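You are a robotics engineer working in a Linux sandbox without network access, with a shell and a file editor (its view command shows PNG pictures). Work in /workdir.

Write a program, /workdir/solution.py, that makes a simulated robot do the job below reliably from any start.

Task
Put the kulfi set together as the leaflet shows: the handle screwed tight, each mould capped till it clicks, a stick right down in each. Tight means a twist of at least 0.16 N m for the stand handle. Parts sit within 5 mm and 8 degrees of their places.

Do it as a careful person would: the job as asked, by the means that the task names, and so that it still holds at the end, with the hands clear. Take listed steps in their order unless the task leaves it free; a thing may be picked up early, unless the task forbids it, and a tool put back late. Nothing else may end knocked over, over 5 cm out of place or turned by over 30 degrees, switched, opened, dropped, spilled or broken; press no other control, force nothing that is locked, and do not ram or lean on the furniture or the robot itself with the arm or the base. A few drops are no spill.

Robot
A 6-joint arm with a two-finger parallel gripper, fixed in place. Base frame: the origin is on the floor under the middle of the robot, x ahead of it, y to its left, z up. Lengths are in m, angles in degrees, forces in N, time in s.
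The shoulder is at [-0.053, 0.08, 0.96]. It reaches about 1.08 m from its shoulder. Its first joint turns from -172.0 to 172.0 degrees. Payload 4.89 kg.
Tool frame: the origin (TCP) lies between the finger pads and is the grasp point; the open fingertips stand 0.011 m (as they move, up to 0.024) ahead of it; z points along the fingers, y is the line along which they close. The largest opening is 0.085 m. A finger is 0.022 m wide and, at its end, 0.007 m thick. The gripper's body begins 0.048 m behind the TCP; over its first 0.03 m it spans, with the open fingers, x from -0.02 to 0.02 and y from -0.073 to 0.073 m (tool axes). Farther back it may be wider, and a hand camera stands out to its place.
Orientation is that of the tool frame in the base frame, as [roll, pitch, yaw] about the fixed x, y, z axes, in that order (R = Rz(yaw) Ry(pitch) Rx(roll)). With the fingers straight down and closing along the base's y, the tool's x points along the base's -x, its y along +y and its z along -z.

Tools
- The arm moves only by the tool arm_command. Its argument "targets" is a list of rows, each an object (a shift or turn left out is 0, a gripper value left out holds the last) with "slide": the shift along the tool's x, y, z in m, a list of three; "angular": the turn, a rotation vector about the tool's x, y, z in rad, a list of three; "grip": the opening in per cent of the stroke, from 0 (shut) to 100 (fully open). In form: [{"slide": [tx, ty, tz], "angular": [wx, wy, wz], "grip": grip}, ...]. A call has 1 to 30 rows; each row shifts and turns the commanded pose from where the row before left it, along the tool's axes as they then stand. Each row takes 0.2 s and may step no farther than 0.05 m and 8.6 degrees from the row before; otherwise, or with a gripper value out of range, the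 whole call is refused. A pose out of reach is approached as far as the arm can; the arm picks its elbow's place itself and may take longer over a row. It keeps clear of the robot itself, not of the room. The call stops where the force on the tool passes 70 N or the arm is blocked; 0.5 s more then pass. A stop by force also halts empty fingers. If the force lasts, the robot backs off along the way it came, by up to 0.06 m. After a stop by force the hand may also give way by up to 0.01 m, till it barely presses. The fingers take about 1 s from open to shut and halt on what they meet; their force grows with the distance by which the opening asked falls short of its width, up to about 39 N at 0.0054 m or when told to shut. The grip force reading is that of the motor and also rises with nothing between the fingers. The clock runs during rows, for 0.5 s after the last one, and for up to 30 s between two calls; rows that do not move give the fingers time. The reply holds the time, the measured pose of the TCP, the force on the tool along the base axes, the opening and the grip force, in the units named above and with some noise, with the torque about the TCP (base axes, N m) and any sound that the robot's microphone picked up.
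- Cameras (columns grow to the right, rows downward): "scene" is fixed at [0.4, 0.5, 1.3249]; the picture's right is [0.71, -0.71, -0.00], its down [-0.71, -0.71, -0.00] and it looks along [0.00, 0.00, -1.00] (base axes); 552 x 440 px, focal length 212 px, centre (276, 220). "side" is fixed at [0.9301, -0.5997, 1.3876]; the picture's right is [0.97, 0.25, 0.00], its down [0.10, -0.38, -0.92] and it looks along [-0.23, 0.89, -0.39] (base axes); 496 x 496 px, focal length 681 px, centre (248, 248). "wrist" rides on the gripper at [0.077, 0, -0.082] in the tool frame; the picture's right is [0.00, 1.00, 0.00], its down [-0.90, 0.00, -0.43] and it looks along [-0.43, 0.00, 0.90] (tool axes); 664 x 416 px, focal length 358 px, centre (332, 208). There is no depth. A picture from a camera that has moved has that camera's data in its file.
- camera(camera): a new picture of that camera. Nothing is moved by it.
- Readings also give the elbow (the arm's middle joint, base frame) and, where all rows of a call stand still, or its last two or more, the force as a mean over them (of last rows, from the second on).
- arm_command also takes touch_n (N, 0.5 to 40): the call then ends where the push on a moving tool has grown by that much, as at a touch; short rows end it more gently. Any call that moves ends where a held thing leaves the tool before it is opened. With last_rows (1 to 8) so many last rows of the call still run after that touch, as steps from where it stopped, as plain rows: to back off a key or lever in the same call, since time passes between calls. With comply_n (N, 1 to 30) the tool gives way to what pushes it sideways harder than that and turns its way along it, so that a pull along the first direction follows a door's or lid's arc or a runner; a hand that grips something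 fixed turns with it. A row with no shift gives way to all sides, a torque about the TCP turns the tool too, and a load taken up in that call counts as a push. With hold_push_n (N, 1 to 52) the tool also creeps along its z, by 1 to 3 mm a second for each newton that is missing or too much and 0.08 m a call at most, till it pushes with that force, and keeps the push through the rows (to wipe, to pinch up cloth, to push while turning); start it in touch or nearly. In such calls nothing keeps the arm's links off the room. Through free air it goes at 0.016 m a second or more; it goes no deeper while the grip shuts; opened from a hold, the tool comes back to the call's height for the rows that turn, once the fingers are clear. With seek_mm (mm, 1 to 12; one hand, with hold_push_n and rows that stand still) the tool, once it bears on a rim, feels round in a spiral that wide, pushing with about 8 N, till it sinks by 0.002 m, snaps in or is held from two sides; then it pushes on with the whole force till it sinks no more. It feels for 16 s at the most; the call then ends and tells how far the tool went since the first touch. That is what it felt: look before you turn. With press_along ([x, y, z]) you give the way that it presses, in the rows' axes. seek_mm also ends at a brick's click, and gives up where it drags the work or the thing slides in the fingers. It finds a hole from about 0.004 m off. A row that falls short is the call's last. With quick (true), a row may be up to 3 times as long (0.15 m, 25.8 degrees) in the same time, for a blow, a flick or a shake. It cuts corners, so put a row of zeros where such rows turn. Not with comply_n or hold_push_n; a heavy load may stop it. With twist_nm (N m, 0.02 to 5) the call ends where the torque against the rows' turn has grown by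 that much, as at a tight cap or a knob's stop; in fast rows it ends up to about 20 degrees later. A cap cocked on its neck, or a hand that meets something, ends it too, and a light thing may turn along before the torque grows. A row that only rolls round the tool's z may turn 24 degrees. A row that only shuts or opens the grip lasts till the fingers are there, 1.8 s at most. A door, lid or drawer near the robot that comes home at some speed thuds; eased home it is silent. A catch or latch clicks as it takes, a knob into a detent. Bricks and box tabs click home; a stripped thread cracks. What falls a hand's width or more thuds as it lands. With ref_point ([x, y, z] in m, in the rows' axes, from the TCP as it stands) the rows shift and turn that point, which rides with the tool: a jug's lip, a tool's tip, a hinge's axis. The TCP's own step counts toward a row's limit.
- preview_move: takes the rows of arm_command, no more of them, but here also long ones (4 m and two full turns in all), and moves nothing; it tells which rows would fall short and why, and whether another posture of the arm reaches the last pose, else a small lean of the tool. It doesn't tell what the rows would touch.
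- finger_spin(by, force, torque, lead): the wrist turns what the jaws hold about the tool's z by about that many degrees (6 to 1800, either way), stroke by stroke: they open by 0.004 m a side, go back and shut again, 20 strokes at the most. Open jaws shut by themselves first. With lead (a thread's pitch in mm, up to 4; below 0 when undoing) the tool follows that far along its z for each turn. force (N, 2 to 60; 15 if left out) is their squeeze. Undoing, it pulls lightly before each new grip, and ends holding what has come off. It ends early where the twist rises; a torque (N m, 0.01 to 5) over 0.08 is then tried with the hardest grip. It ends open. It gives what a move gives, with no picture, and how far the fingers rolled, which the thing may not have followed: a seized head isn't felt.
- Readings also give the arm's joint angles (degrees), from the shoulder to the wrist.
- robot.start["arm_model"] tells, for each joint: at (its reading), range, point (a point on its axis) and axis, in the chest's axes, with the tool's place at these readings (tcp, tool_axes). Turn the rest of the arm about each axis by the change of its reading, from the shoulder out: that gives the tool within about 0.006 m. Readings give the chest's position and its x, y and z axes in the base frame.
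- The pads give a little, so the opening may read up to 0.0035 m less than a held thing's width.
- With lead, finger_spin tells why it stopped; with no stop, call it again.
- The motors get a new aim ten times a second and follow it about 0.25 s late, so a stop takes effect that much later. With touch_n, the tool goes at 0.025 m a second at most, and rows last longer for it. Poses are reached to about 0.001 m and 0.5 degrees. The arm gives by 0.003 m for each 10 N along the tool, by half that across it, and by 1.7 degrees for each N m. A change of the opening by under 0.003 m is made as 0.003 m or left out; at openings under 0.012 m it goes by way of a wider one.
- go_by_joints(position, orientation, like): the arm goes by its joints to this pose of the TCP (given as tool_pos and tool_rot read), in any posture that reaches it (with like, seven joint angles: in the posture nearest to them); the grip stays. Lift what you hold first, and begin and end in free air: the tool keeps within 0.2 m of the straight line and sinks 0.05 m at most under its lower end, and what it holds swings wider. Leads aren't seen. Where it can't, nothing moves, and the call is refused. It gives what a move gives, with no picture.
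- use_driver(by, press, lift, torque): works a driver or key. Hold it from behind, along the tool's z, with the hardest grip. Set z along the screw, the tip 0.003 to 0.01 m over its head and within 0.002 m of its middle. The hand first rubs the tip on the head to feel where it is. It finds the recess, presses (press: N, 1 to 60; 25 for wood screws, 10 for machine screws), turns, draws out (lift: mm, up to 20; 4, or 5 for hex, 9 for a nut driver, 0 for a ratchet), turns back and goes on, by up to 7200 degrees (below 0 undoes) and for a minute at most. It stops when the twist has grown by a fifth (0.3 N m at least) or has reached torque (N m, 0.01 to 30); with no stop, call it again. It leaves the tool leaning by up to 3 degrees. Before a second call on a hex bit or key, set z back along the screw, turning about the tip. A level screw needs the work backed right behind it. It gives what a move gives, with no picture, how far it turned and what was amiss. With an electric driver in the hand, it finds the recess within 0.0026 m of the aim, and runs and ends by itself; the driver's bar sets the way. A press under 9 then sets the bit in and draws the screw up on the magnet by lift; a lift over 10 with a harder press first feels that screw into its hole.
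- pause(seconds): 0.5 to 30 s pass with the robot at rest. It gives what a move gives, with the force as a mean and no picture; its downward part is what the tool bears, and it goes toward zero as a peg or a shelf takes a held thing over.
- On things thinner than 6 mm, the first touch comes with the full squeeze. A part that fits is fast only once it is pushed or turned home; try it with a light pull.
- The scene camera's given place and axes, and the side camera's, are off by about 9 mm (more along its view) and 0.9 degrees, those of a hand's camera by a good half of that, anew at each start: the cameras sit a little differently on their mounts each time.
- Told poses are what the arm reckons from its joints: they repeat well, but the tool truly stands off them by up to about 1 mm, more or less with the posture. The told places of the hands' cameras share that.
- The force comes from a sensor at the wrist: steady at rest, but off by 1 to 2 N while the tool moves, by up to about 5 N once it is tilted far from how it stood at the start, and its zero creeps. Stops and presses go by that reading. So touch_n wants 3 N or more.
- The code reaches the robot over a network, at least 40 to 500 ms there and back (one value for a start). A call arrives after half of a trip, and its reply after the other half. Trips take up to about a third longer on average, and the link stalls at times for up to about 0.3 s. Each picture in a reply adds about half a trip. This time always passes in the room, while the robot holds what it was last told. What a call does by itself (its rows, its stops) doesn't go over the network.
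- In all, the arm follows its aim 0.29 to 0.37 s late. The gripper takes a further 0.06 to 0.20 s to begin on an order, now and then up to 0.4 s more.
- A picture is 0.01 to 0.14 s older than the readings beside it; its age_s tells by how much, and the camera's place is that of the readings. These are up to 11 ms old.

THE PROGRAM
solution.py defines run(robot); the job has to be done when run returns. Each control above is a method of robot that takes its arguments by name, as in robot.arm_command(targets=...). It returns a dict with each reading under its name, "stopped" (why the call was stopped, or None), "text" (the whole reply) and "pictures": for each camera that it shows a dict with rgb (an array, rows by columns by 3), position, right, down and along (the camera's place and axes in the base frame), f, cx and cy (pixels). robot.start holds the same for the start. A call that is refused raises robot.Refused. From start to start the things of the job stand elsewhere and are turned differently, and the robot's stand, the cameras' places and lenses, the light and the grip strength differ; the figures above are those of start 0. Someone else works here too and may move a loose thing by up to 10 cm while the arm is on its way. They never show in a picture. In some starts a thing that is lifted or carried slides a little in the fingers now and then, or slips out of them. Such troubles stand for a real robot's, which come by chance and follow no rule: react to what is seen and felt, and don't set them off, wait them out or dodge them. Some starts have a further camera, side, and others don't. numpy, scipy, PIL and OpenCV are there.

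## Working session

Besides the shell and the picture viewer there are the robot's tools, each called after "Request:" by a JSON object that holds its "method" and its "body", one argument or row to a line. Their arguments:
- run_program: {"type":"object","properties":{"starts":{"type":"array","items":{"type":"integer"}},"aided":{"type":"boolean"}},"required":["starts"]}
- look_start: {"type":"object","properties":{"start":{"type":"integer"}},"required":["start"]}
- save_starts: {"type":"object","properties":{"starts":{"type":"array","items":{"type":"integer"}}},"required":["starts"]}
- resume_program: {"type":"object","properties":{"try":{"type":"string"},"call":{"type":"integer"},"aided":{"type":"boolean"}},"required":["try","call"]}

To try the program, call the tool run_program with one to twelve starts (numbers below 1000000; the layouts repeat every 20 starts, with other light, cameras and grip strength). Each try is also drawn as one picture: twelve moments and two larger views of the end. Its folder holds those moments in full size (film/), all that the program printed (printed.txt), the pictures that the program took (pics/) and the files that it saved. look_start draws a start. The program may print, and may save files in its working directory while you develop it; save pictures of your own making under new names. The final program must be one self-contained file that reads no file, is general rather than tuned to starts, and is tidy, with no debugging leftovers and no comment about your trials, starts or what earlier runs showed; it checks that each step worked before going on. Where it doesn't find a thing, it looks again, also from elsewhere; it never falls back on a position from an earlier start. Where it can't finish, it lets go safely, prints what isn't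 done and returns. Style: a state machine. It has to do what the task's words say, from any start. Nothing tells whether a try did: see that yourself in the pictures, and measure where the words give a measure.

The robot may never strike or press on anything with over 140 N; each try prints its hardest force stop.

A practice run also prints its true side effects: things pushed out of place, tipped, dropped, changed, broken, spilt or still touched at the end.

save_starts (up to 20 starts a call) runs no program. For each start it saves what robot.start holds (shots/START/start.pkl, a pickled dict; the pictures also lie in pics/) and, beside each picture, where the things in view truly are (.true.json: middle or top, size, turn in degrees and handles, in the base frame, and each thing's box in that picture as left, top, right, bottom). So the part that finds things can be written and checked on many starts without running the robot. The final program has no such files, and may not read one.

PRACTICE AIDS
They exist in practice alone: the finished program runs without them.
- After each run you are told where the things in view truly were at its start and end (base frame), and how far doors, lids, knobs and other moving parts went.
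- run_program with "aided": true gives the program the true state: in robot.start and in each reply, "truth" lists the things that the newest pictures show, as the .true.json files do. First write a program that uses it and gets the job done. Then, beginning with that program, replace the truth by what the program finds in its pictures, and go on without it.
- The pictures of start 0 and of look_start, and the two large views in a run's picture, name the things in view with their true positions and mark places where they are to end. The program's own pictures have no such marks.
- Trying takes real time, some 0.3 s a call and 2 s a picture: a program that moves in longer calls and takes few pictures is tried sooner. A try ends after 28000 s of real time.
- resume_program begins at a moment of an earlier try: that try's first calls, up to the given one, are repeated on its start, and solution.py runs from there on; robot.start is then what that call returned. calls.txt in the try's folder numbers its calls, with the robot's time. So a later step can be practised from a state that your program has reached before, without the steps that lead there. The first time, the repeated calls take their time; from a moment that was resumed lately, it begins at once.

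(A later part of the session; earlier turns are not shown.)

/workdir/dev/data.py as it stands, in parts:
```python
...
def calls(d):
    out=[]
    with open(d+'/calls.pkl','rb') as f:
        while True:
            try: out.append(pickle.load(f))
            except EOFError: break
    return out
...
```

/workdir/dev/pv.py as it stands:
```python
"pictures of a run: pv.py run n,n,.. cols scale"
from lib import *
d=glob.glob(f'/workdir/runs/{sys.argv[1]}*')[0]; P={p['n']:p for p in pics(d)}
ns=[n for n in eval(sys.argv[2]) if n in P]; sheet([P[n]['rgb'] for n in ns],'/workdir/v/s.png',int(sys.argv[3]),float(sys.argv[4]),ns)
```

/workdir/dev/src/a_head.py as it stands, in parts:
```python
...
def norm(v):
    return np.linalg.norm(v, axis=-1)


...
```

Request:
{"method": "resume_program", "body": {
  "try": "015_start134",
  "call": 491,
  "aided": true
}}

```text
start 134: the program ran to its end; ended at 890 s after 32 calls; force stops 0; side effects: none; picture: runs/016_start134/film.png
truly, at the start (base frame, m): kulfi stand middle [0.412, 0.624, 0.796], turned 64.0 degrees; mould plate middle [0.157, 0.905, 0.787], turned -114.0 degrees; kulfi mould middle [0.604, 0.338, 0.805], turned -44.0 degrees; bamboo stick middle [0.198, 0.706, 0.83], turned -48.0 degrees; kulfi mould middle [0.654, 0.39, 0.805], turned -44.0 degrees; bamboo stick middle [0.228, 0.732, 0.83], turned -48.0 degrees; kulfi mould middle [0.704, 0.442, 0.805], turned -44.0 degrees; bamboo stick middle [0.257, 0.759, 0.83], turned -48.0 degrees; kulfi mould middle [0.635, 0.284, 0.805], turned 61.0 degrees; bamboo stick middle [0.223, 0.677, 0.83], turned -48.0 degrees; kulfi mould middle [0.707, 0.339, 0.805], turned -44.0 degrees; bamboo stick middle [0.253, 0.704, 0.83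], turned -48.0 degrees; kulfi mould middle [0.757, 0.391, 0.805], turned -44.0 degrees; bamboo stick middle [0.283, 0.731, 0.83], turned -48.0 degrees; stand handle middle [0.295, 0.815, 0.781], turned 60.0 degrees; mould cap middle [0.472, 0.453, 0.779], turned 101.0 degrees
truly, at the end (base frame, m): kulfi stand middle [0.412, 0.624, 0.796], turned 64.0 degrees; mould plate middle [0.412, 0.624, 0.811], turned -173.0 degrees; kulfi mould middle [0.374, 0.677, 0.804], turned -32.0 degrees; bamboo stick middle [0.183, 0.762, 0.771], turned -35.0 degrees; kulfi mould middle [0.44, 0.684, 0.804], turned -26.0 degrees; bamboo stick middle [0.347, 0.618, 0.833], turned -63.0 degrees; kulfi mould middle [0.478, 0.631, 0.804], turned 97.0 degrees; bamboo stick middle [0.451, 0.571, 0.834], turned -34.0 degrees; kulfi mould middle [0.451, 0.571, 0.804], turned 135.0 degrees; bamboo stick middle [0.374, 0.677, 0.833], turned -64.0 degrees; kulfi mould middle [0.347, 0.618, 0.804], turned -19.0 degrees; bamboo stick middle [0.478, 0.63, 0.833], turned -61.0 degrees; kulfi mould middle [0.387, 0.563, 0.806], turned -6.0 degrees; bamboo stick middle [0.44, 0.685, 0.833], turned -55.0 degrees; stand handle middle [0.412, 0.624, 0.87], turned -132.0 degrees; mould cap middle [0.44, 0.684, 0.845], turned 119.0 degrees
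touch [0.2076 0.7977 0.7945] [-0.4  0.2 -1. ] 0.016 0.2 [([0.183, 0.761, 0.771], 90)] stopped in row 6: the force on
set [0.2076 0.7977 0.7945] [-0.42 -0.07 -0.95] 0.016 0.0 [([0.183, 0.761, 0.771], 90)] 
shut [0.2076 0.7977 0.7945] [-0.41  0.04 -1.08] 0.0068 29.3 [([0.183, 0.761, 0.772], 90)] 
up [0.2075 0.7974 0.8062] [ 0.1 -0.5 -2. ] 0.0068 29.2 [([0.183, 0.761, 0.783], 90)] 
touch [0.208  0.7975 0.7948] [-0.4 -0.3 -1.2] 0.016 0.1 [([0.182, 0.762, 0.771], 90)] stopped in row 4: the force on
set [0.208  0.7976 0.7947] [-0.3 -0.5 -0.3] 0.016 0.1 [([0.182, 0.762, 0.771], 90)] 
shut [0.208  0.7977 0.7946] [-0.71 -0.28  1.69] 0.0068 28.6 [([0.183, 0.761, 0.771], 90)] 
up [0.2075 0.7973 0.805 ] [-0.3  0.3 -1.7] 0.0068 28.8 [([0.182, 0.761, 0.782], 90)] 
touch [0.2074 0.797  0.7946] [-0.2 -0.1 -1. ] 0.016 0.0 [([0.183, 0.761, 0.771], 90)] stopped in row 5: the force on
set [0.2073 0.7968 0.7956] [ 0.   0.5 -0.9] 0.016 0.0 [([0.183, 0.761, 0.771], 90)] 
shut [0.2074 0.7976 0.8003] [-0.27 -0.06  3.95] 0.0 19.6 [([0.182, 0.763, 0.771], 90)] 
up [0.2068 0.797  0.8048] [-0.2  0.  -0.8] 0.0 23.9 [([0.182, 0.763, 0.771], 90)] stopped in row 5: the held thi
touch [0.2078 0.7981 0.7944] [-0.8  0.2 -0.1] 0.0129 0.1 [([0.18, 0.764, 0.771], 90)] stopped in row 6: the force on
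set [0.2078 0.7982 0.7945] [-0.79  0.16 -0.3 ] 0.0129 0.0 [([0.18, 0.764, 0.771], 90)] 
shut [0.2078 0.7982 0.7945] [-0.79  0.09 -0.46] 0.0068 29.3 [([0.183, 0.762, 0.772], 90)] 
up [0.2073 0.7978 0.8064] [ 0.1  0.  -1.5] 0.0068 29.2 [([0.182, 0.762, 0.783], 90)]
```

```bash
cd /workdir/dev; export OMP_NUM_THREADS=1 OPENBLAS_NUM_THREADS=1; python - <<'E'
from lib import *
C=calls('/workdir/runs/015_start134'); last=None
for n,(name,kw,r,tag) in enumerate(C):
    for t in r.get('truth') or []:
        if t['name']=='kulfi mould' and norm(np.array(t['centre'][:2])-[.387,.563])<.01:
            k=(t['centre'],t['tilt'])
            if k!=last: print(n,k,end='; ')
            last=k
E
echo; sed -n '/^334 /,/^339 /p;/^430 /,/^435 /p' ../runs/015_start148/log.txt | cut -c1-170; grep 'search cap' ../runs/015_start148/log.txt | cut -c1-200; python pv.py 015_start148 '[*range(335,350),*range(430,470)]' 5 0.55
```

```text
194 ([0.386, 0.565, 0.908], 1); 195 ([0.386, 0.565, 0.863], 0); 197 ([0.385, 0.565, 0.849], 0); 198 ([0.385, 0.565, 0.805], 0); 199 ([0.385, 0.565, 0.804], 0); 216 ([0.385, 0.565, 0.805], 0); 218 ([0.385, 0.565, 0.804], 0); 308 ([0.385, 0.565, 0.805], 0); 309 ([0.385, 0.565, 0.804], 1); 310 ([0.386, 0.565, 0.804], 1); 311 ([0.385, 0.564, 0.805], 0); 312 ([0.384, 0.564, 0.804], 0); 406 ([0.385, 0.564, 0.805], 1); 407 ([0.384, 0.564, 0.804], 0); 408 ([0.385, 0.564, 0.805], 0); 409 ([0.384, 0.564, 0.804], 0); 410 ([0.385, 0.564, 0.805], 0); 411 ([0.384, 0.564, 0.804], 0); 412 ([0.385, 0.564, 0.805], 0); 413 ([0.385, 0.564, 0.804], 0); 414 ([0.385, 0.564, 0.805], 1); 415 ([0.385, 0.564, 0.804], 0); 416 ([0.385, 0.564, 0.805], 0); 417 ([0.385, 0.564, 0.804], 0); 418 ([0.384, 0.564, 0.805], 1); 419 ([0.384, 0.564, 0.805], 0); 420 ([0.384, 0.564, 0.804], 0); 421 ([0.385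, 0.565, 0.805], 1); 422 ([0.387, 0.566, 0.805], 5); 423 ([0.385, 0.564, 0.804], 0); 424 ([0.385, 0.564, 0.806], 20); 425 ([0.385, 0.564, 0.806], 22); 428 ([0.384, 0.564, 0.806], 22); 430 ([0.386, 0.564, 0.806], 22); 433 ([0.387, 0.564, 0.806], 22); 434 ([0.387, 0.564, 0.806], 23); 435 ([0.387, 0.563, 0.806], 23); 
334 arm_command 10 {'touch_n': 4} [0.615, 0.6069, 0.8064] j6 2.0 F [-0.7, 0.7, 0.8] Mz 0.02 g 0.0252 0.1 t 766.6  
   # reached cap [-0.047  0.116 -0.576]
335 camera 
   # refit cap None 1 0.6343360373228463 [ 0.208  0.024 -0.154] [-0.465  0.375  0.001]
336 arm_command 1  [0.615, 0.6069, 0.8065] j6 2.0 F [-0.7, 0.9, 0.6] Mz 0.02 g 0.016 44.2 t 768.6  
337 arm_command 3  [0.6152, 0.607, 0.827] j6 2.0 F [-0.5, 1.3, -1.0] Mz 0.01 g 0.016 43.7 t 770.0  
338 arm_command 5  [0.6151, 0.607, 0.9307] j6 2.0 F [-1.6, 1.2, -1.0] Mz 0.03 g 0.0 31.7 t 771.5 stopped in row 3: the held thing left the tool; the commanded pose is now
   # SETBACK the cap slipped out of the fingers
   # STATE RECOVER
339 arm_command 2  [0.615, 0.6071, 0.9608] j6 2.0 F [-1.4, 0.9, -0.7] Mz -0.01 g 0.0 31.6 t 772.8  
430 camera 
   # refit cap None 1 0.6237633849603011 [-0.011 -0.105 -0.261] [-0.02   0.094  0.001]
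431 arm_command 1  [0.6034, 0.5017, 0.8058] j6 2.1 F [0.6, 0.7, 0.5] Mz 0.0 g 0.0156 43.9 t 911.6  
432 arm_command 3  [0.6036, 0.5018, 0.8255] j6 2.1 F [-0.4, -0.2, 0.4] Mz -0.03 g 0.0156 43.3 t 913.1  
433 arm_command 4  [0.6034, 0.5017, 0.9392] j6 2.1 F [0.1, 1.3, -0.8] Mz -0.03 g 0.0156 44.0 t 914.8  
434 arm_command 7  [0.5201, 0.6531, 0.9397] j6 -10.0 F [-0.3, 0.1, -1.0] Mz -0.02 g 0.0 35.9 t 916.5 stopped in row 5: the held thing left the tool; the commanded pose is
   # SETBACK the cap slipped out of the fingers
   # STATE RECOVER
435 arm_command 2  [0.5201, 0.6531, 0.9614] j6 -10.0 F [0.9, 1.2, -0.6] Mz -0.05 g 0.0 35.5 t 917.9  
   # search cap 6 [(0.18, 2, array([0.668, 0.651, 0.78 ])), (0.18, 2, array([0.612, 0.605, 0.779])), (0.17, 2, array([0.557, 0.559, 0.779])), (0.16, 2, array([0.66 , 0.548, 0.779])), (0.13, 2, array([
   # search cap 1 [(0.19, 1, array([0.612, 0.605, 0.78 ]))]
   # search cap 1 [(0.37, 10, array([0.413, 0.849, 0.778])), (0.3, 1, array([0.562, 0.591, 0.78 ]))]
   # search cap 1 [(0.25, 11, array([0.63 , 0.823, 0.773]))]
   # search cap 1 []
   # search cap 1 [(0.15, 2, array([0.562, 0.59 , 0.78 ]))]
```

View /workdir/v/s.png

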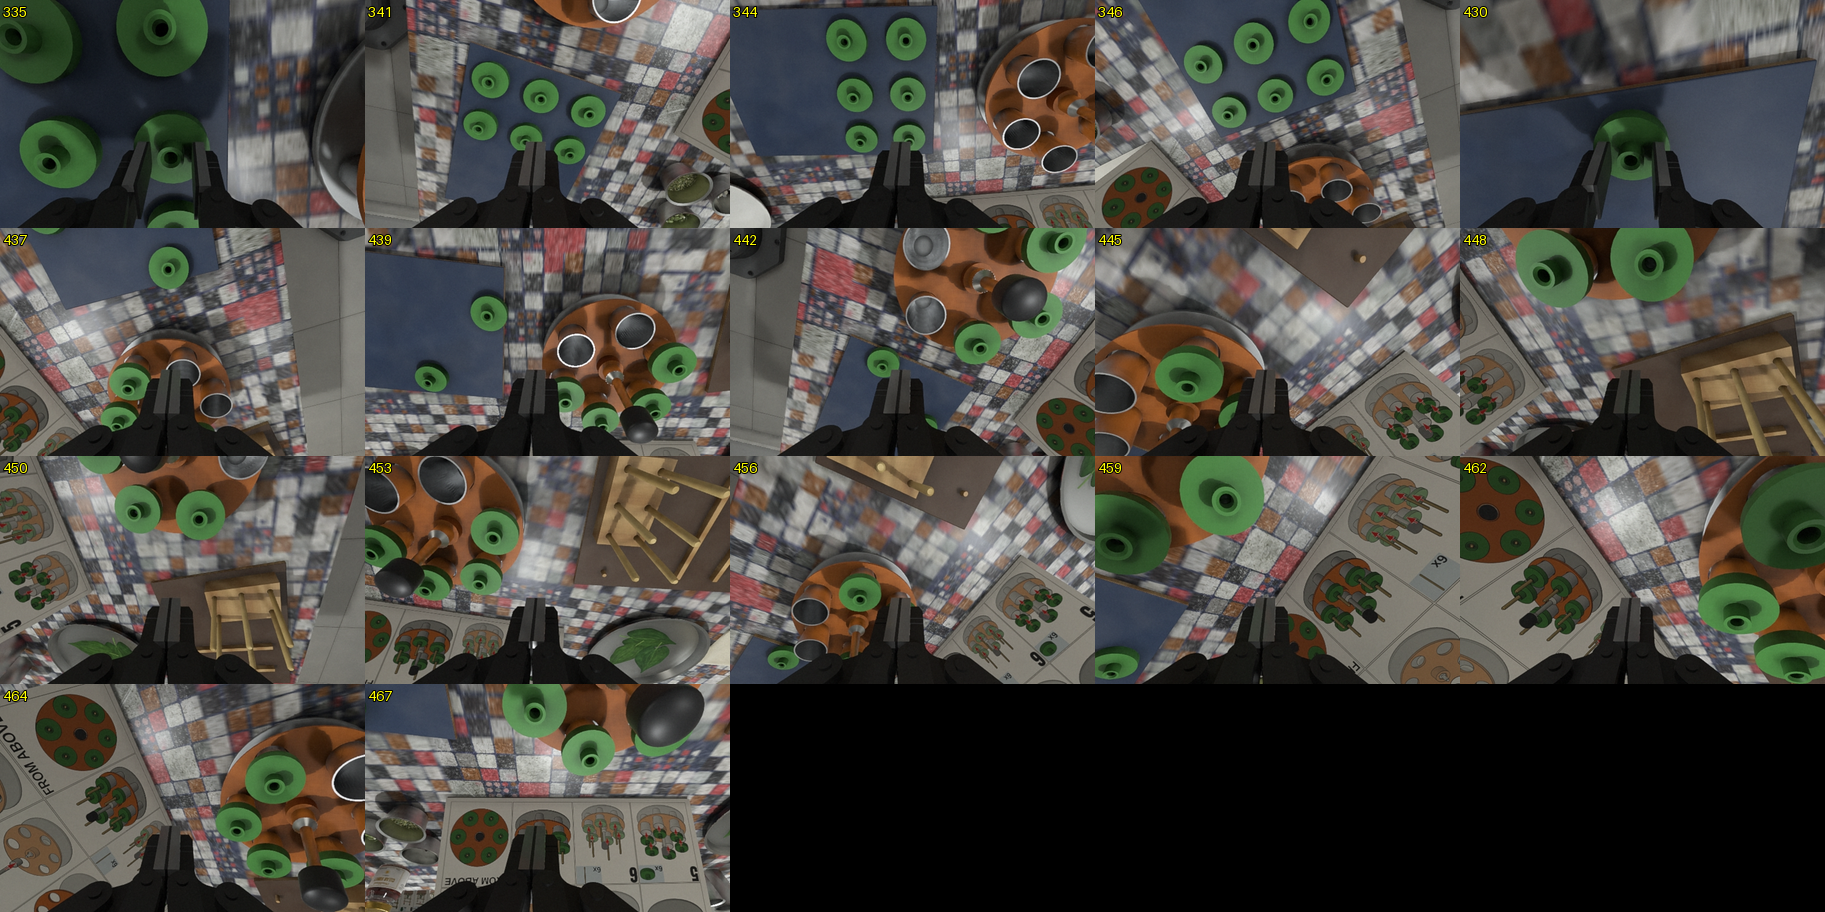

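```bash
cd /workdir/dev; export OMP_NUM_THREADS=1 OPENBLAS_NUM_THREADS=1; for r in 013_start140 015_start138 015_start134 015_start131 013_start125; do echo $r; grep -E '# (held handle|lowered handle)|# way handle' -A1 ../runs/$r/log.txt | grep '#' | grep -E 'held|plate|lowered' | awk '/lowered/{l=$0;next}{if(l)print l;l="";print}END{print l}' | cut -c1-150 | head -3; done; python pv.py 015_start138 'range(100,120)' 2 1.3
```

```text
013_start140
   # held handle 0.5967185349363257 0.5619889704090546 [-0.082  0.022 -0.494] [-0.572  0.427  0.191]
   # refit plate 0 1 0.7430365260542047 [0.688 0.678 0.465] [0.002 0.001 0.004]
   # lowered handle (-3, 0) 5.0 True [1.958 1.84  7.74 ]
015_start138
   # held handle 0.5141080250936901 0.5118398147430092 [-0.016  0.198 -0.526] [ 0.381  0.062 -0.122]
   # refit plate 0 1 0.7064542803730317 [0.933 0.74  1.476] [ 0.142  0.045 -0.052]
   # lowered handle [ 1.35  -2.338  0.   ] 5.0 True [ 0.244 -2.448  0.339]
015_start134
   # held handle 0.4904543516222601 0.5016839615864181 [-1.369 -0.177  0.659] [-0.09   0.058  0.002]
   # refit plate 0 1 0.6589382568078562 [0.797 0.943 0.541] [ 0.136 -0.024 -0.24 ]
   # lowered handle [0.7   1.212 0.   ] 5.0 True [-0.194 -0.006  0.258]
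015_start131
   # held handle 0.4989722376615609 0.5141776516570576 [ 0.779 -0.084 -0.61 ] [-0.377  0.3    0.069]
   # refit plate 0 1 0.7209515345462777 [-0.974 -0.369 -0.786] [0.033 0.162 0.028]
   # lowered handle [0. 0. 0.] 5.0 True [0.311 0.324 3.083]
013_start125
   # held handle 0.4181661711086433 0.425094230961694 [-0.397  0.038  0.485] [-0.088 -0.552 -0.099]
   # refit plate 0 1 None [0. 0. 0.] [0. 0. 0.]
   # lowered handle (0, 0) 5.0 True [-0.49   0.347 -0.045]
```

View /workdir/v/s.png

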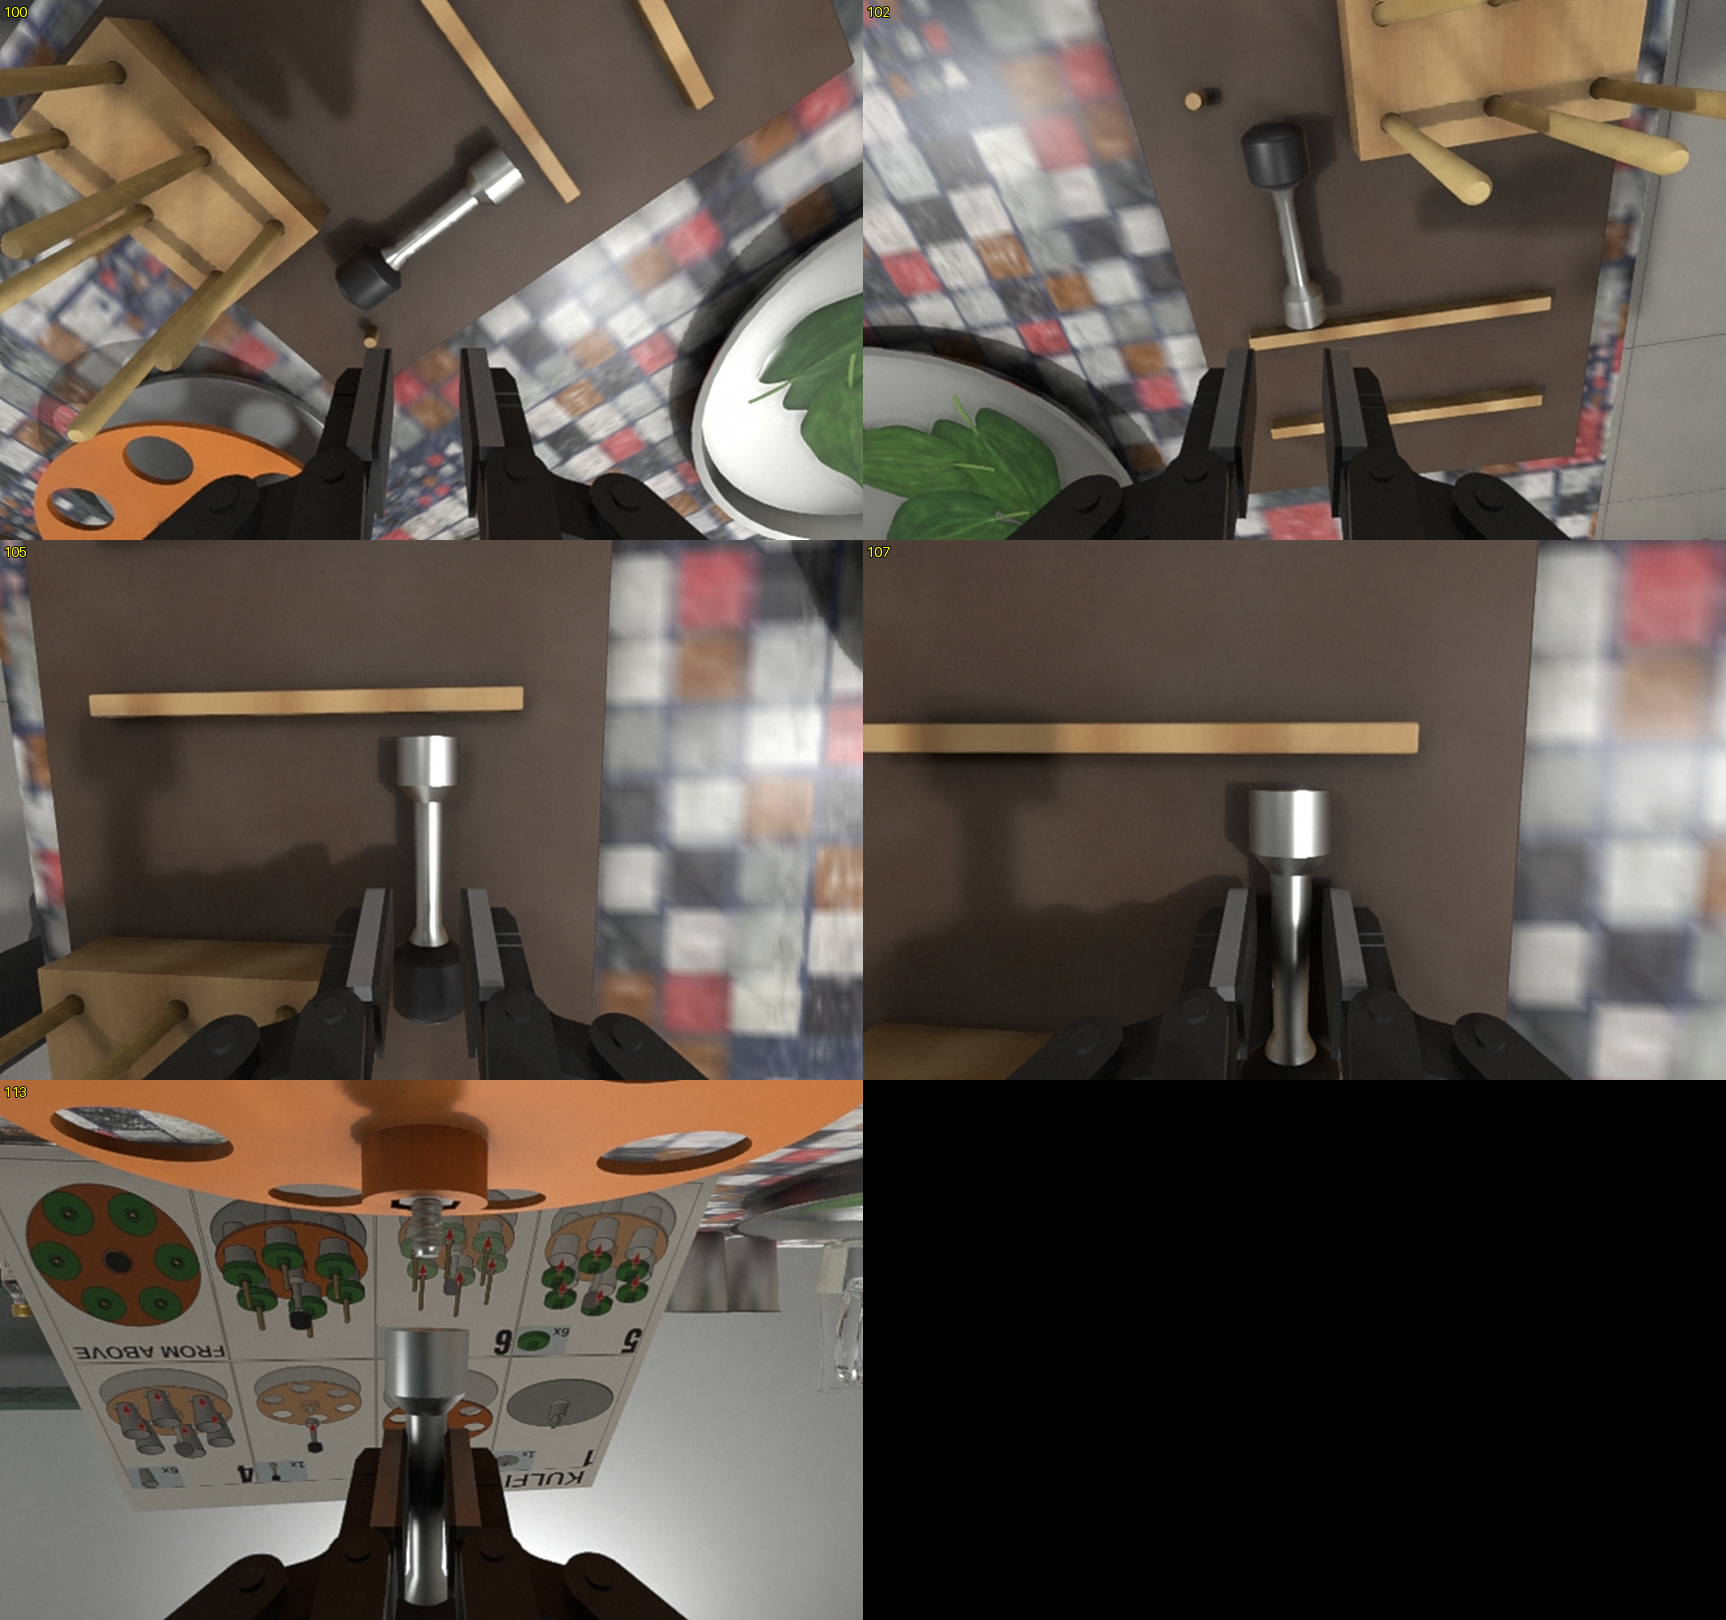

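```bash
cd /workdir/dev; wc -l src/*; cat build.py; cat src/a_head.py src/b_arm.py
```

```text
  100 src/a_head.py
  171 src/b_arm.py
  143 src/b_shapes.py
  150 src/c_view.py
  103 src/d_fit.py
  152 src/e_find.py
  157 src/f_terrain.py
  219 src/g_plan.py
  212 src/h_world.py
  248 src/i_hand.py
  256 src/j_job.py
 1911 total
import glob,sys,re
src=''.join(open(f).read() for f in sorted(glob.glob('/workdir/dev/src/*.py')))
if 'final' in sys.argv:
    src=''.join(l for l in src.splitlines(True) if not l.rstrip().endswith('# DEV'))
else:
    src+=open('/workdir/dev/rec.py').read()
    for extra in sys.argv[1:]: src+='\n'+open(extra).read()
compile(src,'solution.py','exec'); open('/workdir/solution.py','w').write(src); print(len(src.splitlines()),'lines')
"""Puts the kulfi set together: plate, handle, moulds, caps, sticks."""
import collections
import enum
import functools
import itertools
from dataclasses import dataclass

import cv2
import numpy as np
from scipy import ndimage
from scipy.optimize import least_squares
from scipy.spatial.transform import Rotation

MM = 0.001
UP = np.array([0.0, 0.0, 1.0])


class Setback(Exception):
    """A step did not go as planned; the scene, and above all the doubtful part, needs a new look."""

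    def __init__(self, message, doubtful=None):
        super().__init__(message)
        self.doubtful = doubtful


# ---------------------------------------------------------------- geometry

def norm(v):
    return np.linalg.norm(v, axis=-1)


def unit(v):
    v = np.asarray(v, float)
    return v / np.maximum(norm(v), 1e-12)[..., None]


def dot(a, b):
    return np.sum(a * b, axis=-1)


def angle(a, b):
    """Angle between directions, in degrees."""
    return np.degrees(np.arccos(np.clip(dot(unit(a), unit(b)), -1, 1)))


def heading(degrees):
    """Level unit vector(s) at the given bearing."""
    a = np.radians(degrees)
    return np.stack([np.cos(a), np.sin(a), np.zeros_like(a)], axis=-1)


def bearing(v):
    return np.degrees(np.arctan2(v[..., 1], v[..., 0]))


def ramp(value, low, high):
    """0 at low, rising evenly to 1 at high."""
    return np.clip((value - low) / (high - low), 0, 1)


def wrap(degrees, period=360.0):
    return (degrees + period / 2) % period - period / 2


def turn(axis, degrees):
    """Rotation matrix (or matrices) about an axis."""
    return Rotation.from_rotvec(unit(axis) * np.radians(degrees)[..., None]).as_matrix()


def frame(z, x_hint):
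    """Rotation matrix (or matrices) with the given z, and x as near the hint as it can be."""
    z, x_hint = np.broadcast_arrays(unit(z), np.asarray(x_hint, float))
    x = unit(x_hint - z * dot(x_hint, z)[..., None])
    return np.stack([x, np.cross(z, x), z], axis=-1)


def pose(rotation, position):
    """Homogeneous matrix (or matrices)."""
    rotation, position = np.asarray(rotation), np.asarray(position)
    out = np.zeros(np.broadcast_shapes(rotation.shape[:-2], position.shape[:-1]) + (4, 4))
    out[..., :3, :3], out[..., :3, 3], out[..., 3, 3] = rotation, position, 1
    return out


def shifted(poses, shift):
    return pose(poses[..., :3, :3], poses[..., :3, 3] + shift)


def carry(poses, points):
    """Points given in the frame of each pose, in the outer frame."""
    origins = poses[:3, 3] if poses.ndim == 2 else poses[..., None, :3, 3]
    return points @ np.swapaxes(poses[..., :3, :3], -1, -2) + origins


def turn_between(a, b):
    """Rotation vector from pose a to pose b, in a's axes."""
    return Rotation.from_matrix(a[:3, :3].T @ b[:3, :3]).as_rotvec()


inverse = np.linalg.inv


# ---------------------------------------------------------------- the arm

class Kinematics:
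    """Closed-form joints of the arm, elbow up, with lengths from the robot's own model."""

    def __init__(self, start):
        model = start["arm_model"]
        points = np.array(model["point"]) + start["chest position"]
        axes = np.array(model["axis"])
        tcp = np.array(model["tcp"]) + start["chest position"]
        self.base = points[0]
        self.offset = dot(points[5] - self.base, axes[1])
        self.upper = norm(np.cross(points[3] - points[1], axes[1]))
        self.fore = norm(np.cross(points[4] - points[3], axes[1]))
        self.wrist = abs(dot(points[6] - points[5], axes[5]))
        self.hand = dot(tcp - points[5], axes[6])
        self.limits = np.array(model["range"])[[0, 1, 3, 4, 5, 6]]

    def outward(self, position):
        return unit((position - self.base) * [1, 1, 0])

    def radius(self, position):
        return norm((position - self.base)[..., :2])

    def _plane(self, position, z):
        """The wrist's centre, the first joint, and the axes of the joints around the wrist."""
        centre = position - self.hand * z
        first = bearing(centre - self.base) - np.degrees(
            np.arcsin(np.clip(self.offset / self.radius(centre), -1, 1)))
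        side = heading(first + 90)
        return centre, first, side, unit(np.cross(side, z))

    def tool_pose(self, position, z, roll):
        """The pose with the fingers along z and the last joint at the given reading."""
        back = self._plane(position, z)[3]
        a = np.radians(roll)[..., None]
        return pose(frame(z, back * np.cos(a) + np.cross(z, back) * np.sin(a)), position)

    def roll(self, poses):
        x, z = poses[..., :3, 0], poses[..., :3, 2]
        back = self._plane(poses[..., :3, 3], z)[3]
        return np.degrees(np.arctan2(dot(np.cross(back, x), z), dot(back, x)))

    def solve(self, poses):
        """Spare reach in m (below zero where a pose can't be taken) and points along the links."""
        z = poses[..., :3, 2]
        centre, first, side, back = self._plane(poses[..., :3, 3], z)
        outer = centre + self.wrist * back
        inner = outer - self.offset * side
        ahead = heading(first)
        span = norm(inner - self.base)
        lean = np.arctan2(dot(inner - self.base, ahead), (inner - self.base)[..., 2])
        bend = np.arccos(np.clip((span ** 2 - self.upper ** 2 - self.fore ** 2)
                                 / (2 * self.upper * self.fore), -1, 1))
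        second = lean - np.arctan2(self.fore * np.sin(bend), self.upper + self.fore * np.cos(bend))
        tip = np.arctan2(-back[..., 2], -dot(back, ahead))
        joints = np.stack([first, np.degrees(second), np.degrees(bend),
                           np.degrees(second + bend + tip), angle(side, z), self.roll(poses)], -1)
        inside = np.all((joints > self.limits[:, 0] + 2) & (joints < self.limits[:, 1] - 2), -1)
        inside &= (abs(joints[..., 4] - 90) < 62) & (joints[..., 2] < 145)
        elbow = self.base + self.upper * (ahead * np.sin(second)[..., None]
                                          + UP * np.cos(second)[..., None])
        links = np.stack([centre + 0.035 * z, centre - 0.015 * (z + back), (centre + outer) / 2,
                          outer + 0.015 * back, (outer + inner) / 2, inner - 0.015 * side,
                          0.88 * inner + 0.12 * elbow, 0.75 * inner + 0.25 * elbow], -2)
        return np.where(inside, self.upper + self.fore - span, -1.0), links

    def between(self, a, b, bulge=0.0):
        """Poses from a to b that swing round the base and keep the last joint within its range."""
        start, end = a[:3, 3], b[:3, 3]
        rolls = self.roll(np.stack([a, b]))
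        swing = wrap(bearing(end - self.base) - bearing(start - self.base))
        count = max((norm(end - start) + 2 * abs(bulge)) / 0.008, angle(a[:3, 2], b[:3, 2]) / 2,
                    abs(rolls[1] - rolls[0]) / 4)
        t = np.linspace(0, 1, int(count) + 2)[:, None]
        back, forth = turn(UP, np.array(-swing)), turn(UP, swing * t[:, 0])

        def blend(p, q):
            return np.einsum("nij,nj->ni", forth, (1 - t) * p + t * (back @ q))

        places = self.base + blend(start - self.base, end - self.base)
        return self.tool_pose(places + bulge * np.sin(np.pi * t) * self.outward(places),
                              unit(blend(a[:3, 2], b[:3, 2])),
                              rolls[0] + t[:, 0] * (rolls[1] - rolls[0]))


def straight(a, b, spacing=0.004):
    """Poses on the straight line from a to b."""
    rotation = turn_between(a, b)
    count = max(norm(b[:3, 3] - a[:3, 3]) / spacing, np.degrees(norm(rotation)) / 2)
    t = np.linspace(0, 1, int(count) + 2)[:, None]
    return pose(a[:3, :3] @ Rotation.from_rotvec(t * rotation).as_matrix(),
                (1 - t) * a[:3, 3] + t * b[:3, 3])


class Arm:
    """Turns poses into rows, and keeps track of the commanded pose that rows start from."""

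    STROKE = 0.085

    def __init__(self, robot):
        self.robot = robot
        self.grip = 100.0
        self.heard = ""
        self.note(robot.start)
        self.aim = self.pose

    def note(self, reply):
        self.reply = reply
        self.pose = pose(Rotation.from_euler("xyz", reply["tool_rot"], degrees=True).as_matrix(),
                         reply["tool_pos"])
        self.gap = reply["finger_gap"]
        self.force = np.array(reply.get("mean force", reply["wrist_force"]))
        self.heard += str(reply.get("heard", ""))
        self.stopped = next((key for key in reply if "leant" in key), reply["stopped"])

    @property
    def gripping(self):
        return self.grip == 0 and self.gap > 0.003 and self.reply["grasp_force"] > 8

    def follow(self, path, step=0.04, **options):
        """Goes along the poses of a path; tells whether it got to their end without a stop."""
        lengths = [max(norm(b[:3, 3] - a[:3, 3]) / step,
                       np.degrees(norm(turn_between(a, b))) / min(8.0, step * 400))
                   for a, b in zip(path, path[1:])]
        progress = np.concatenate([[0], np.cumsum(lengths)])
        count = max(1, int(np.ceil(progress[-1])))
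        places = np.interp(np.linspace(0, progress[-1], count + 1)[1:], progress, range(len(path)))
        poses = []
        for place in places:
            i = min(int(place), len(path) - 2)
            a, b, t = path[i], path[i + 1], place - i
            poses.append(pose(a[:3, :3] @ Rotation.from_rotvec(t * turn_between(a, b)).as_matrix(),
                              (1 - t) * a[:3, 3] + t * b[:3, 3]))
        poses.append(poses[-1])
        for first in range(0, len(poses), 30):
            rows = []
            for target in poses[first:first + 30]:
                slide = (inverse(self.aim) @ target)[:3, 3]
                rows.append({"slide": slide.tolist(), "grip": self.grip,
                             "angular": turn_between(self.aim, target).tolist()})
                self.aim = target
            self.note(self.robot.arm_command(targets=rows, **options))
            if self.stopped:
                self.aim = self.pose
                return False
        return True

    def move(self, target, step=0.04, **options):
        return self.follow(np.stack([self.aim, target]), step, **options)

    def settle(self):
        """With nothing pushing on the tool, its measured pose corrects the reckoned aim."""
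        off = norm(self.pose[:3, 3] - self.aim[:3, 3])
        share = 0.4 if off < 0.002 else 1.0
        self.aim = pose(self.aim[:3, :3] @ Rotation.from_rotvec(
            share * turn_between(self.aim, self.pose)).as_matrix(),
            (1 - share) * self.aim[:3, 3] + share * self.pose[:3, 3])

    def set_gap(self, gap):
        self.grip = float(np.clip(100 * gap / self.STROKE, 0, 100))
        self.note(self.robot.arm_command(targets=[{"grip": self.grip}]))

    def spin(self, degrees, **options):
        """Turns what is between the fingers, stroke by stroke."""
        self.note(self.robot.finger_spin(by=degrees, **options))
        self.aim, self.grip = self.pose, min(100.0, 100 * self.gap / self.STROKE)
```

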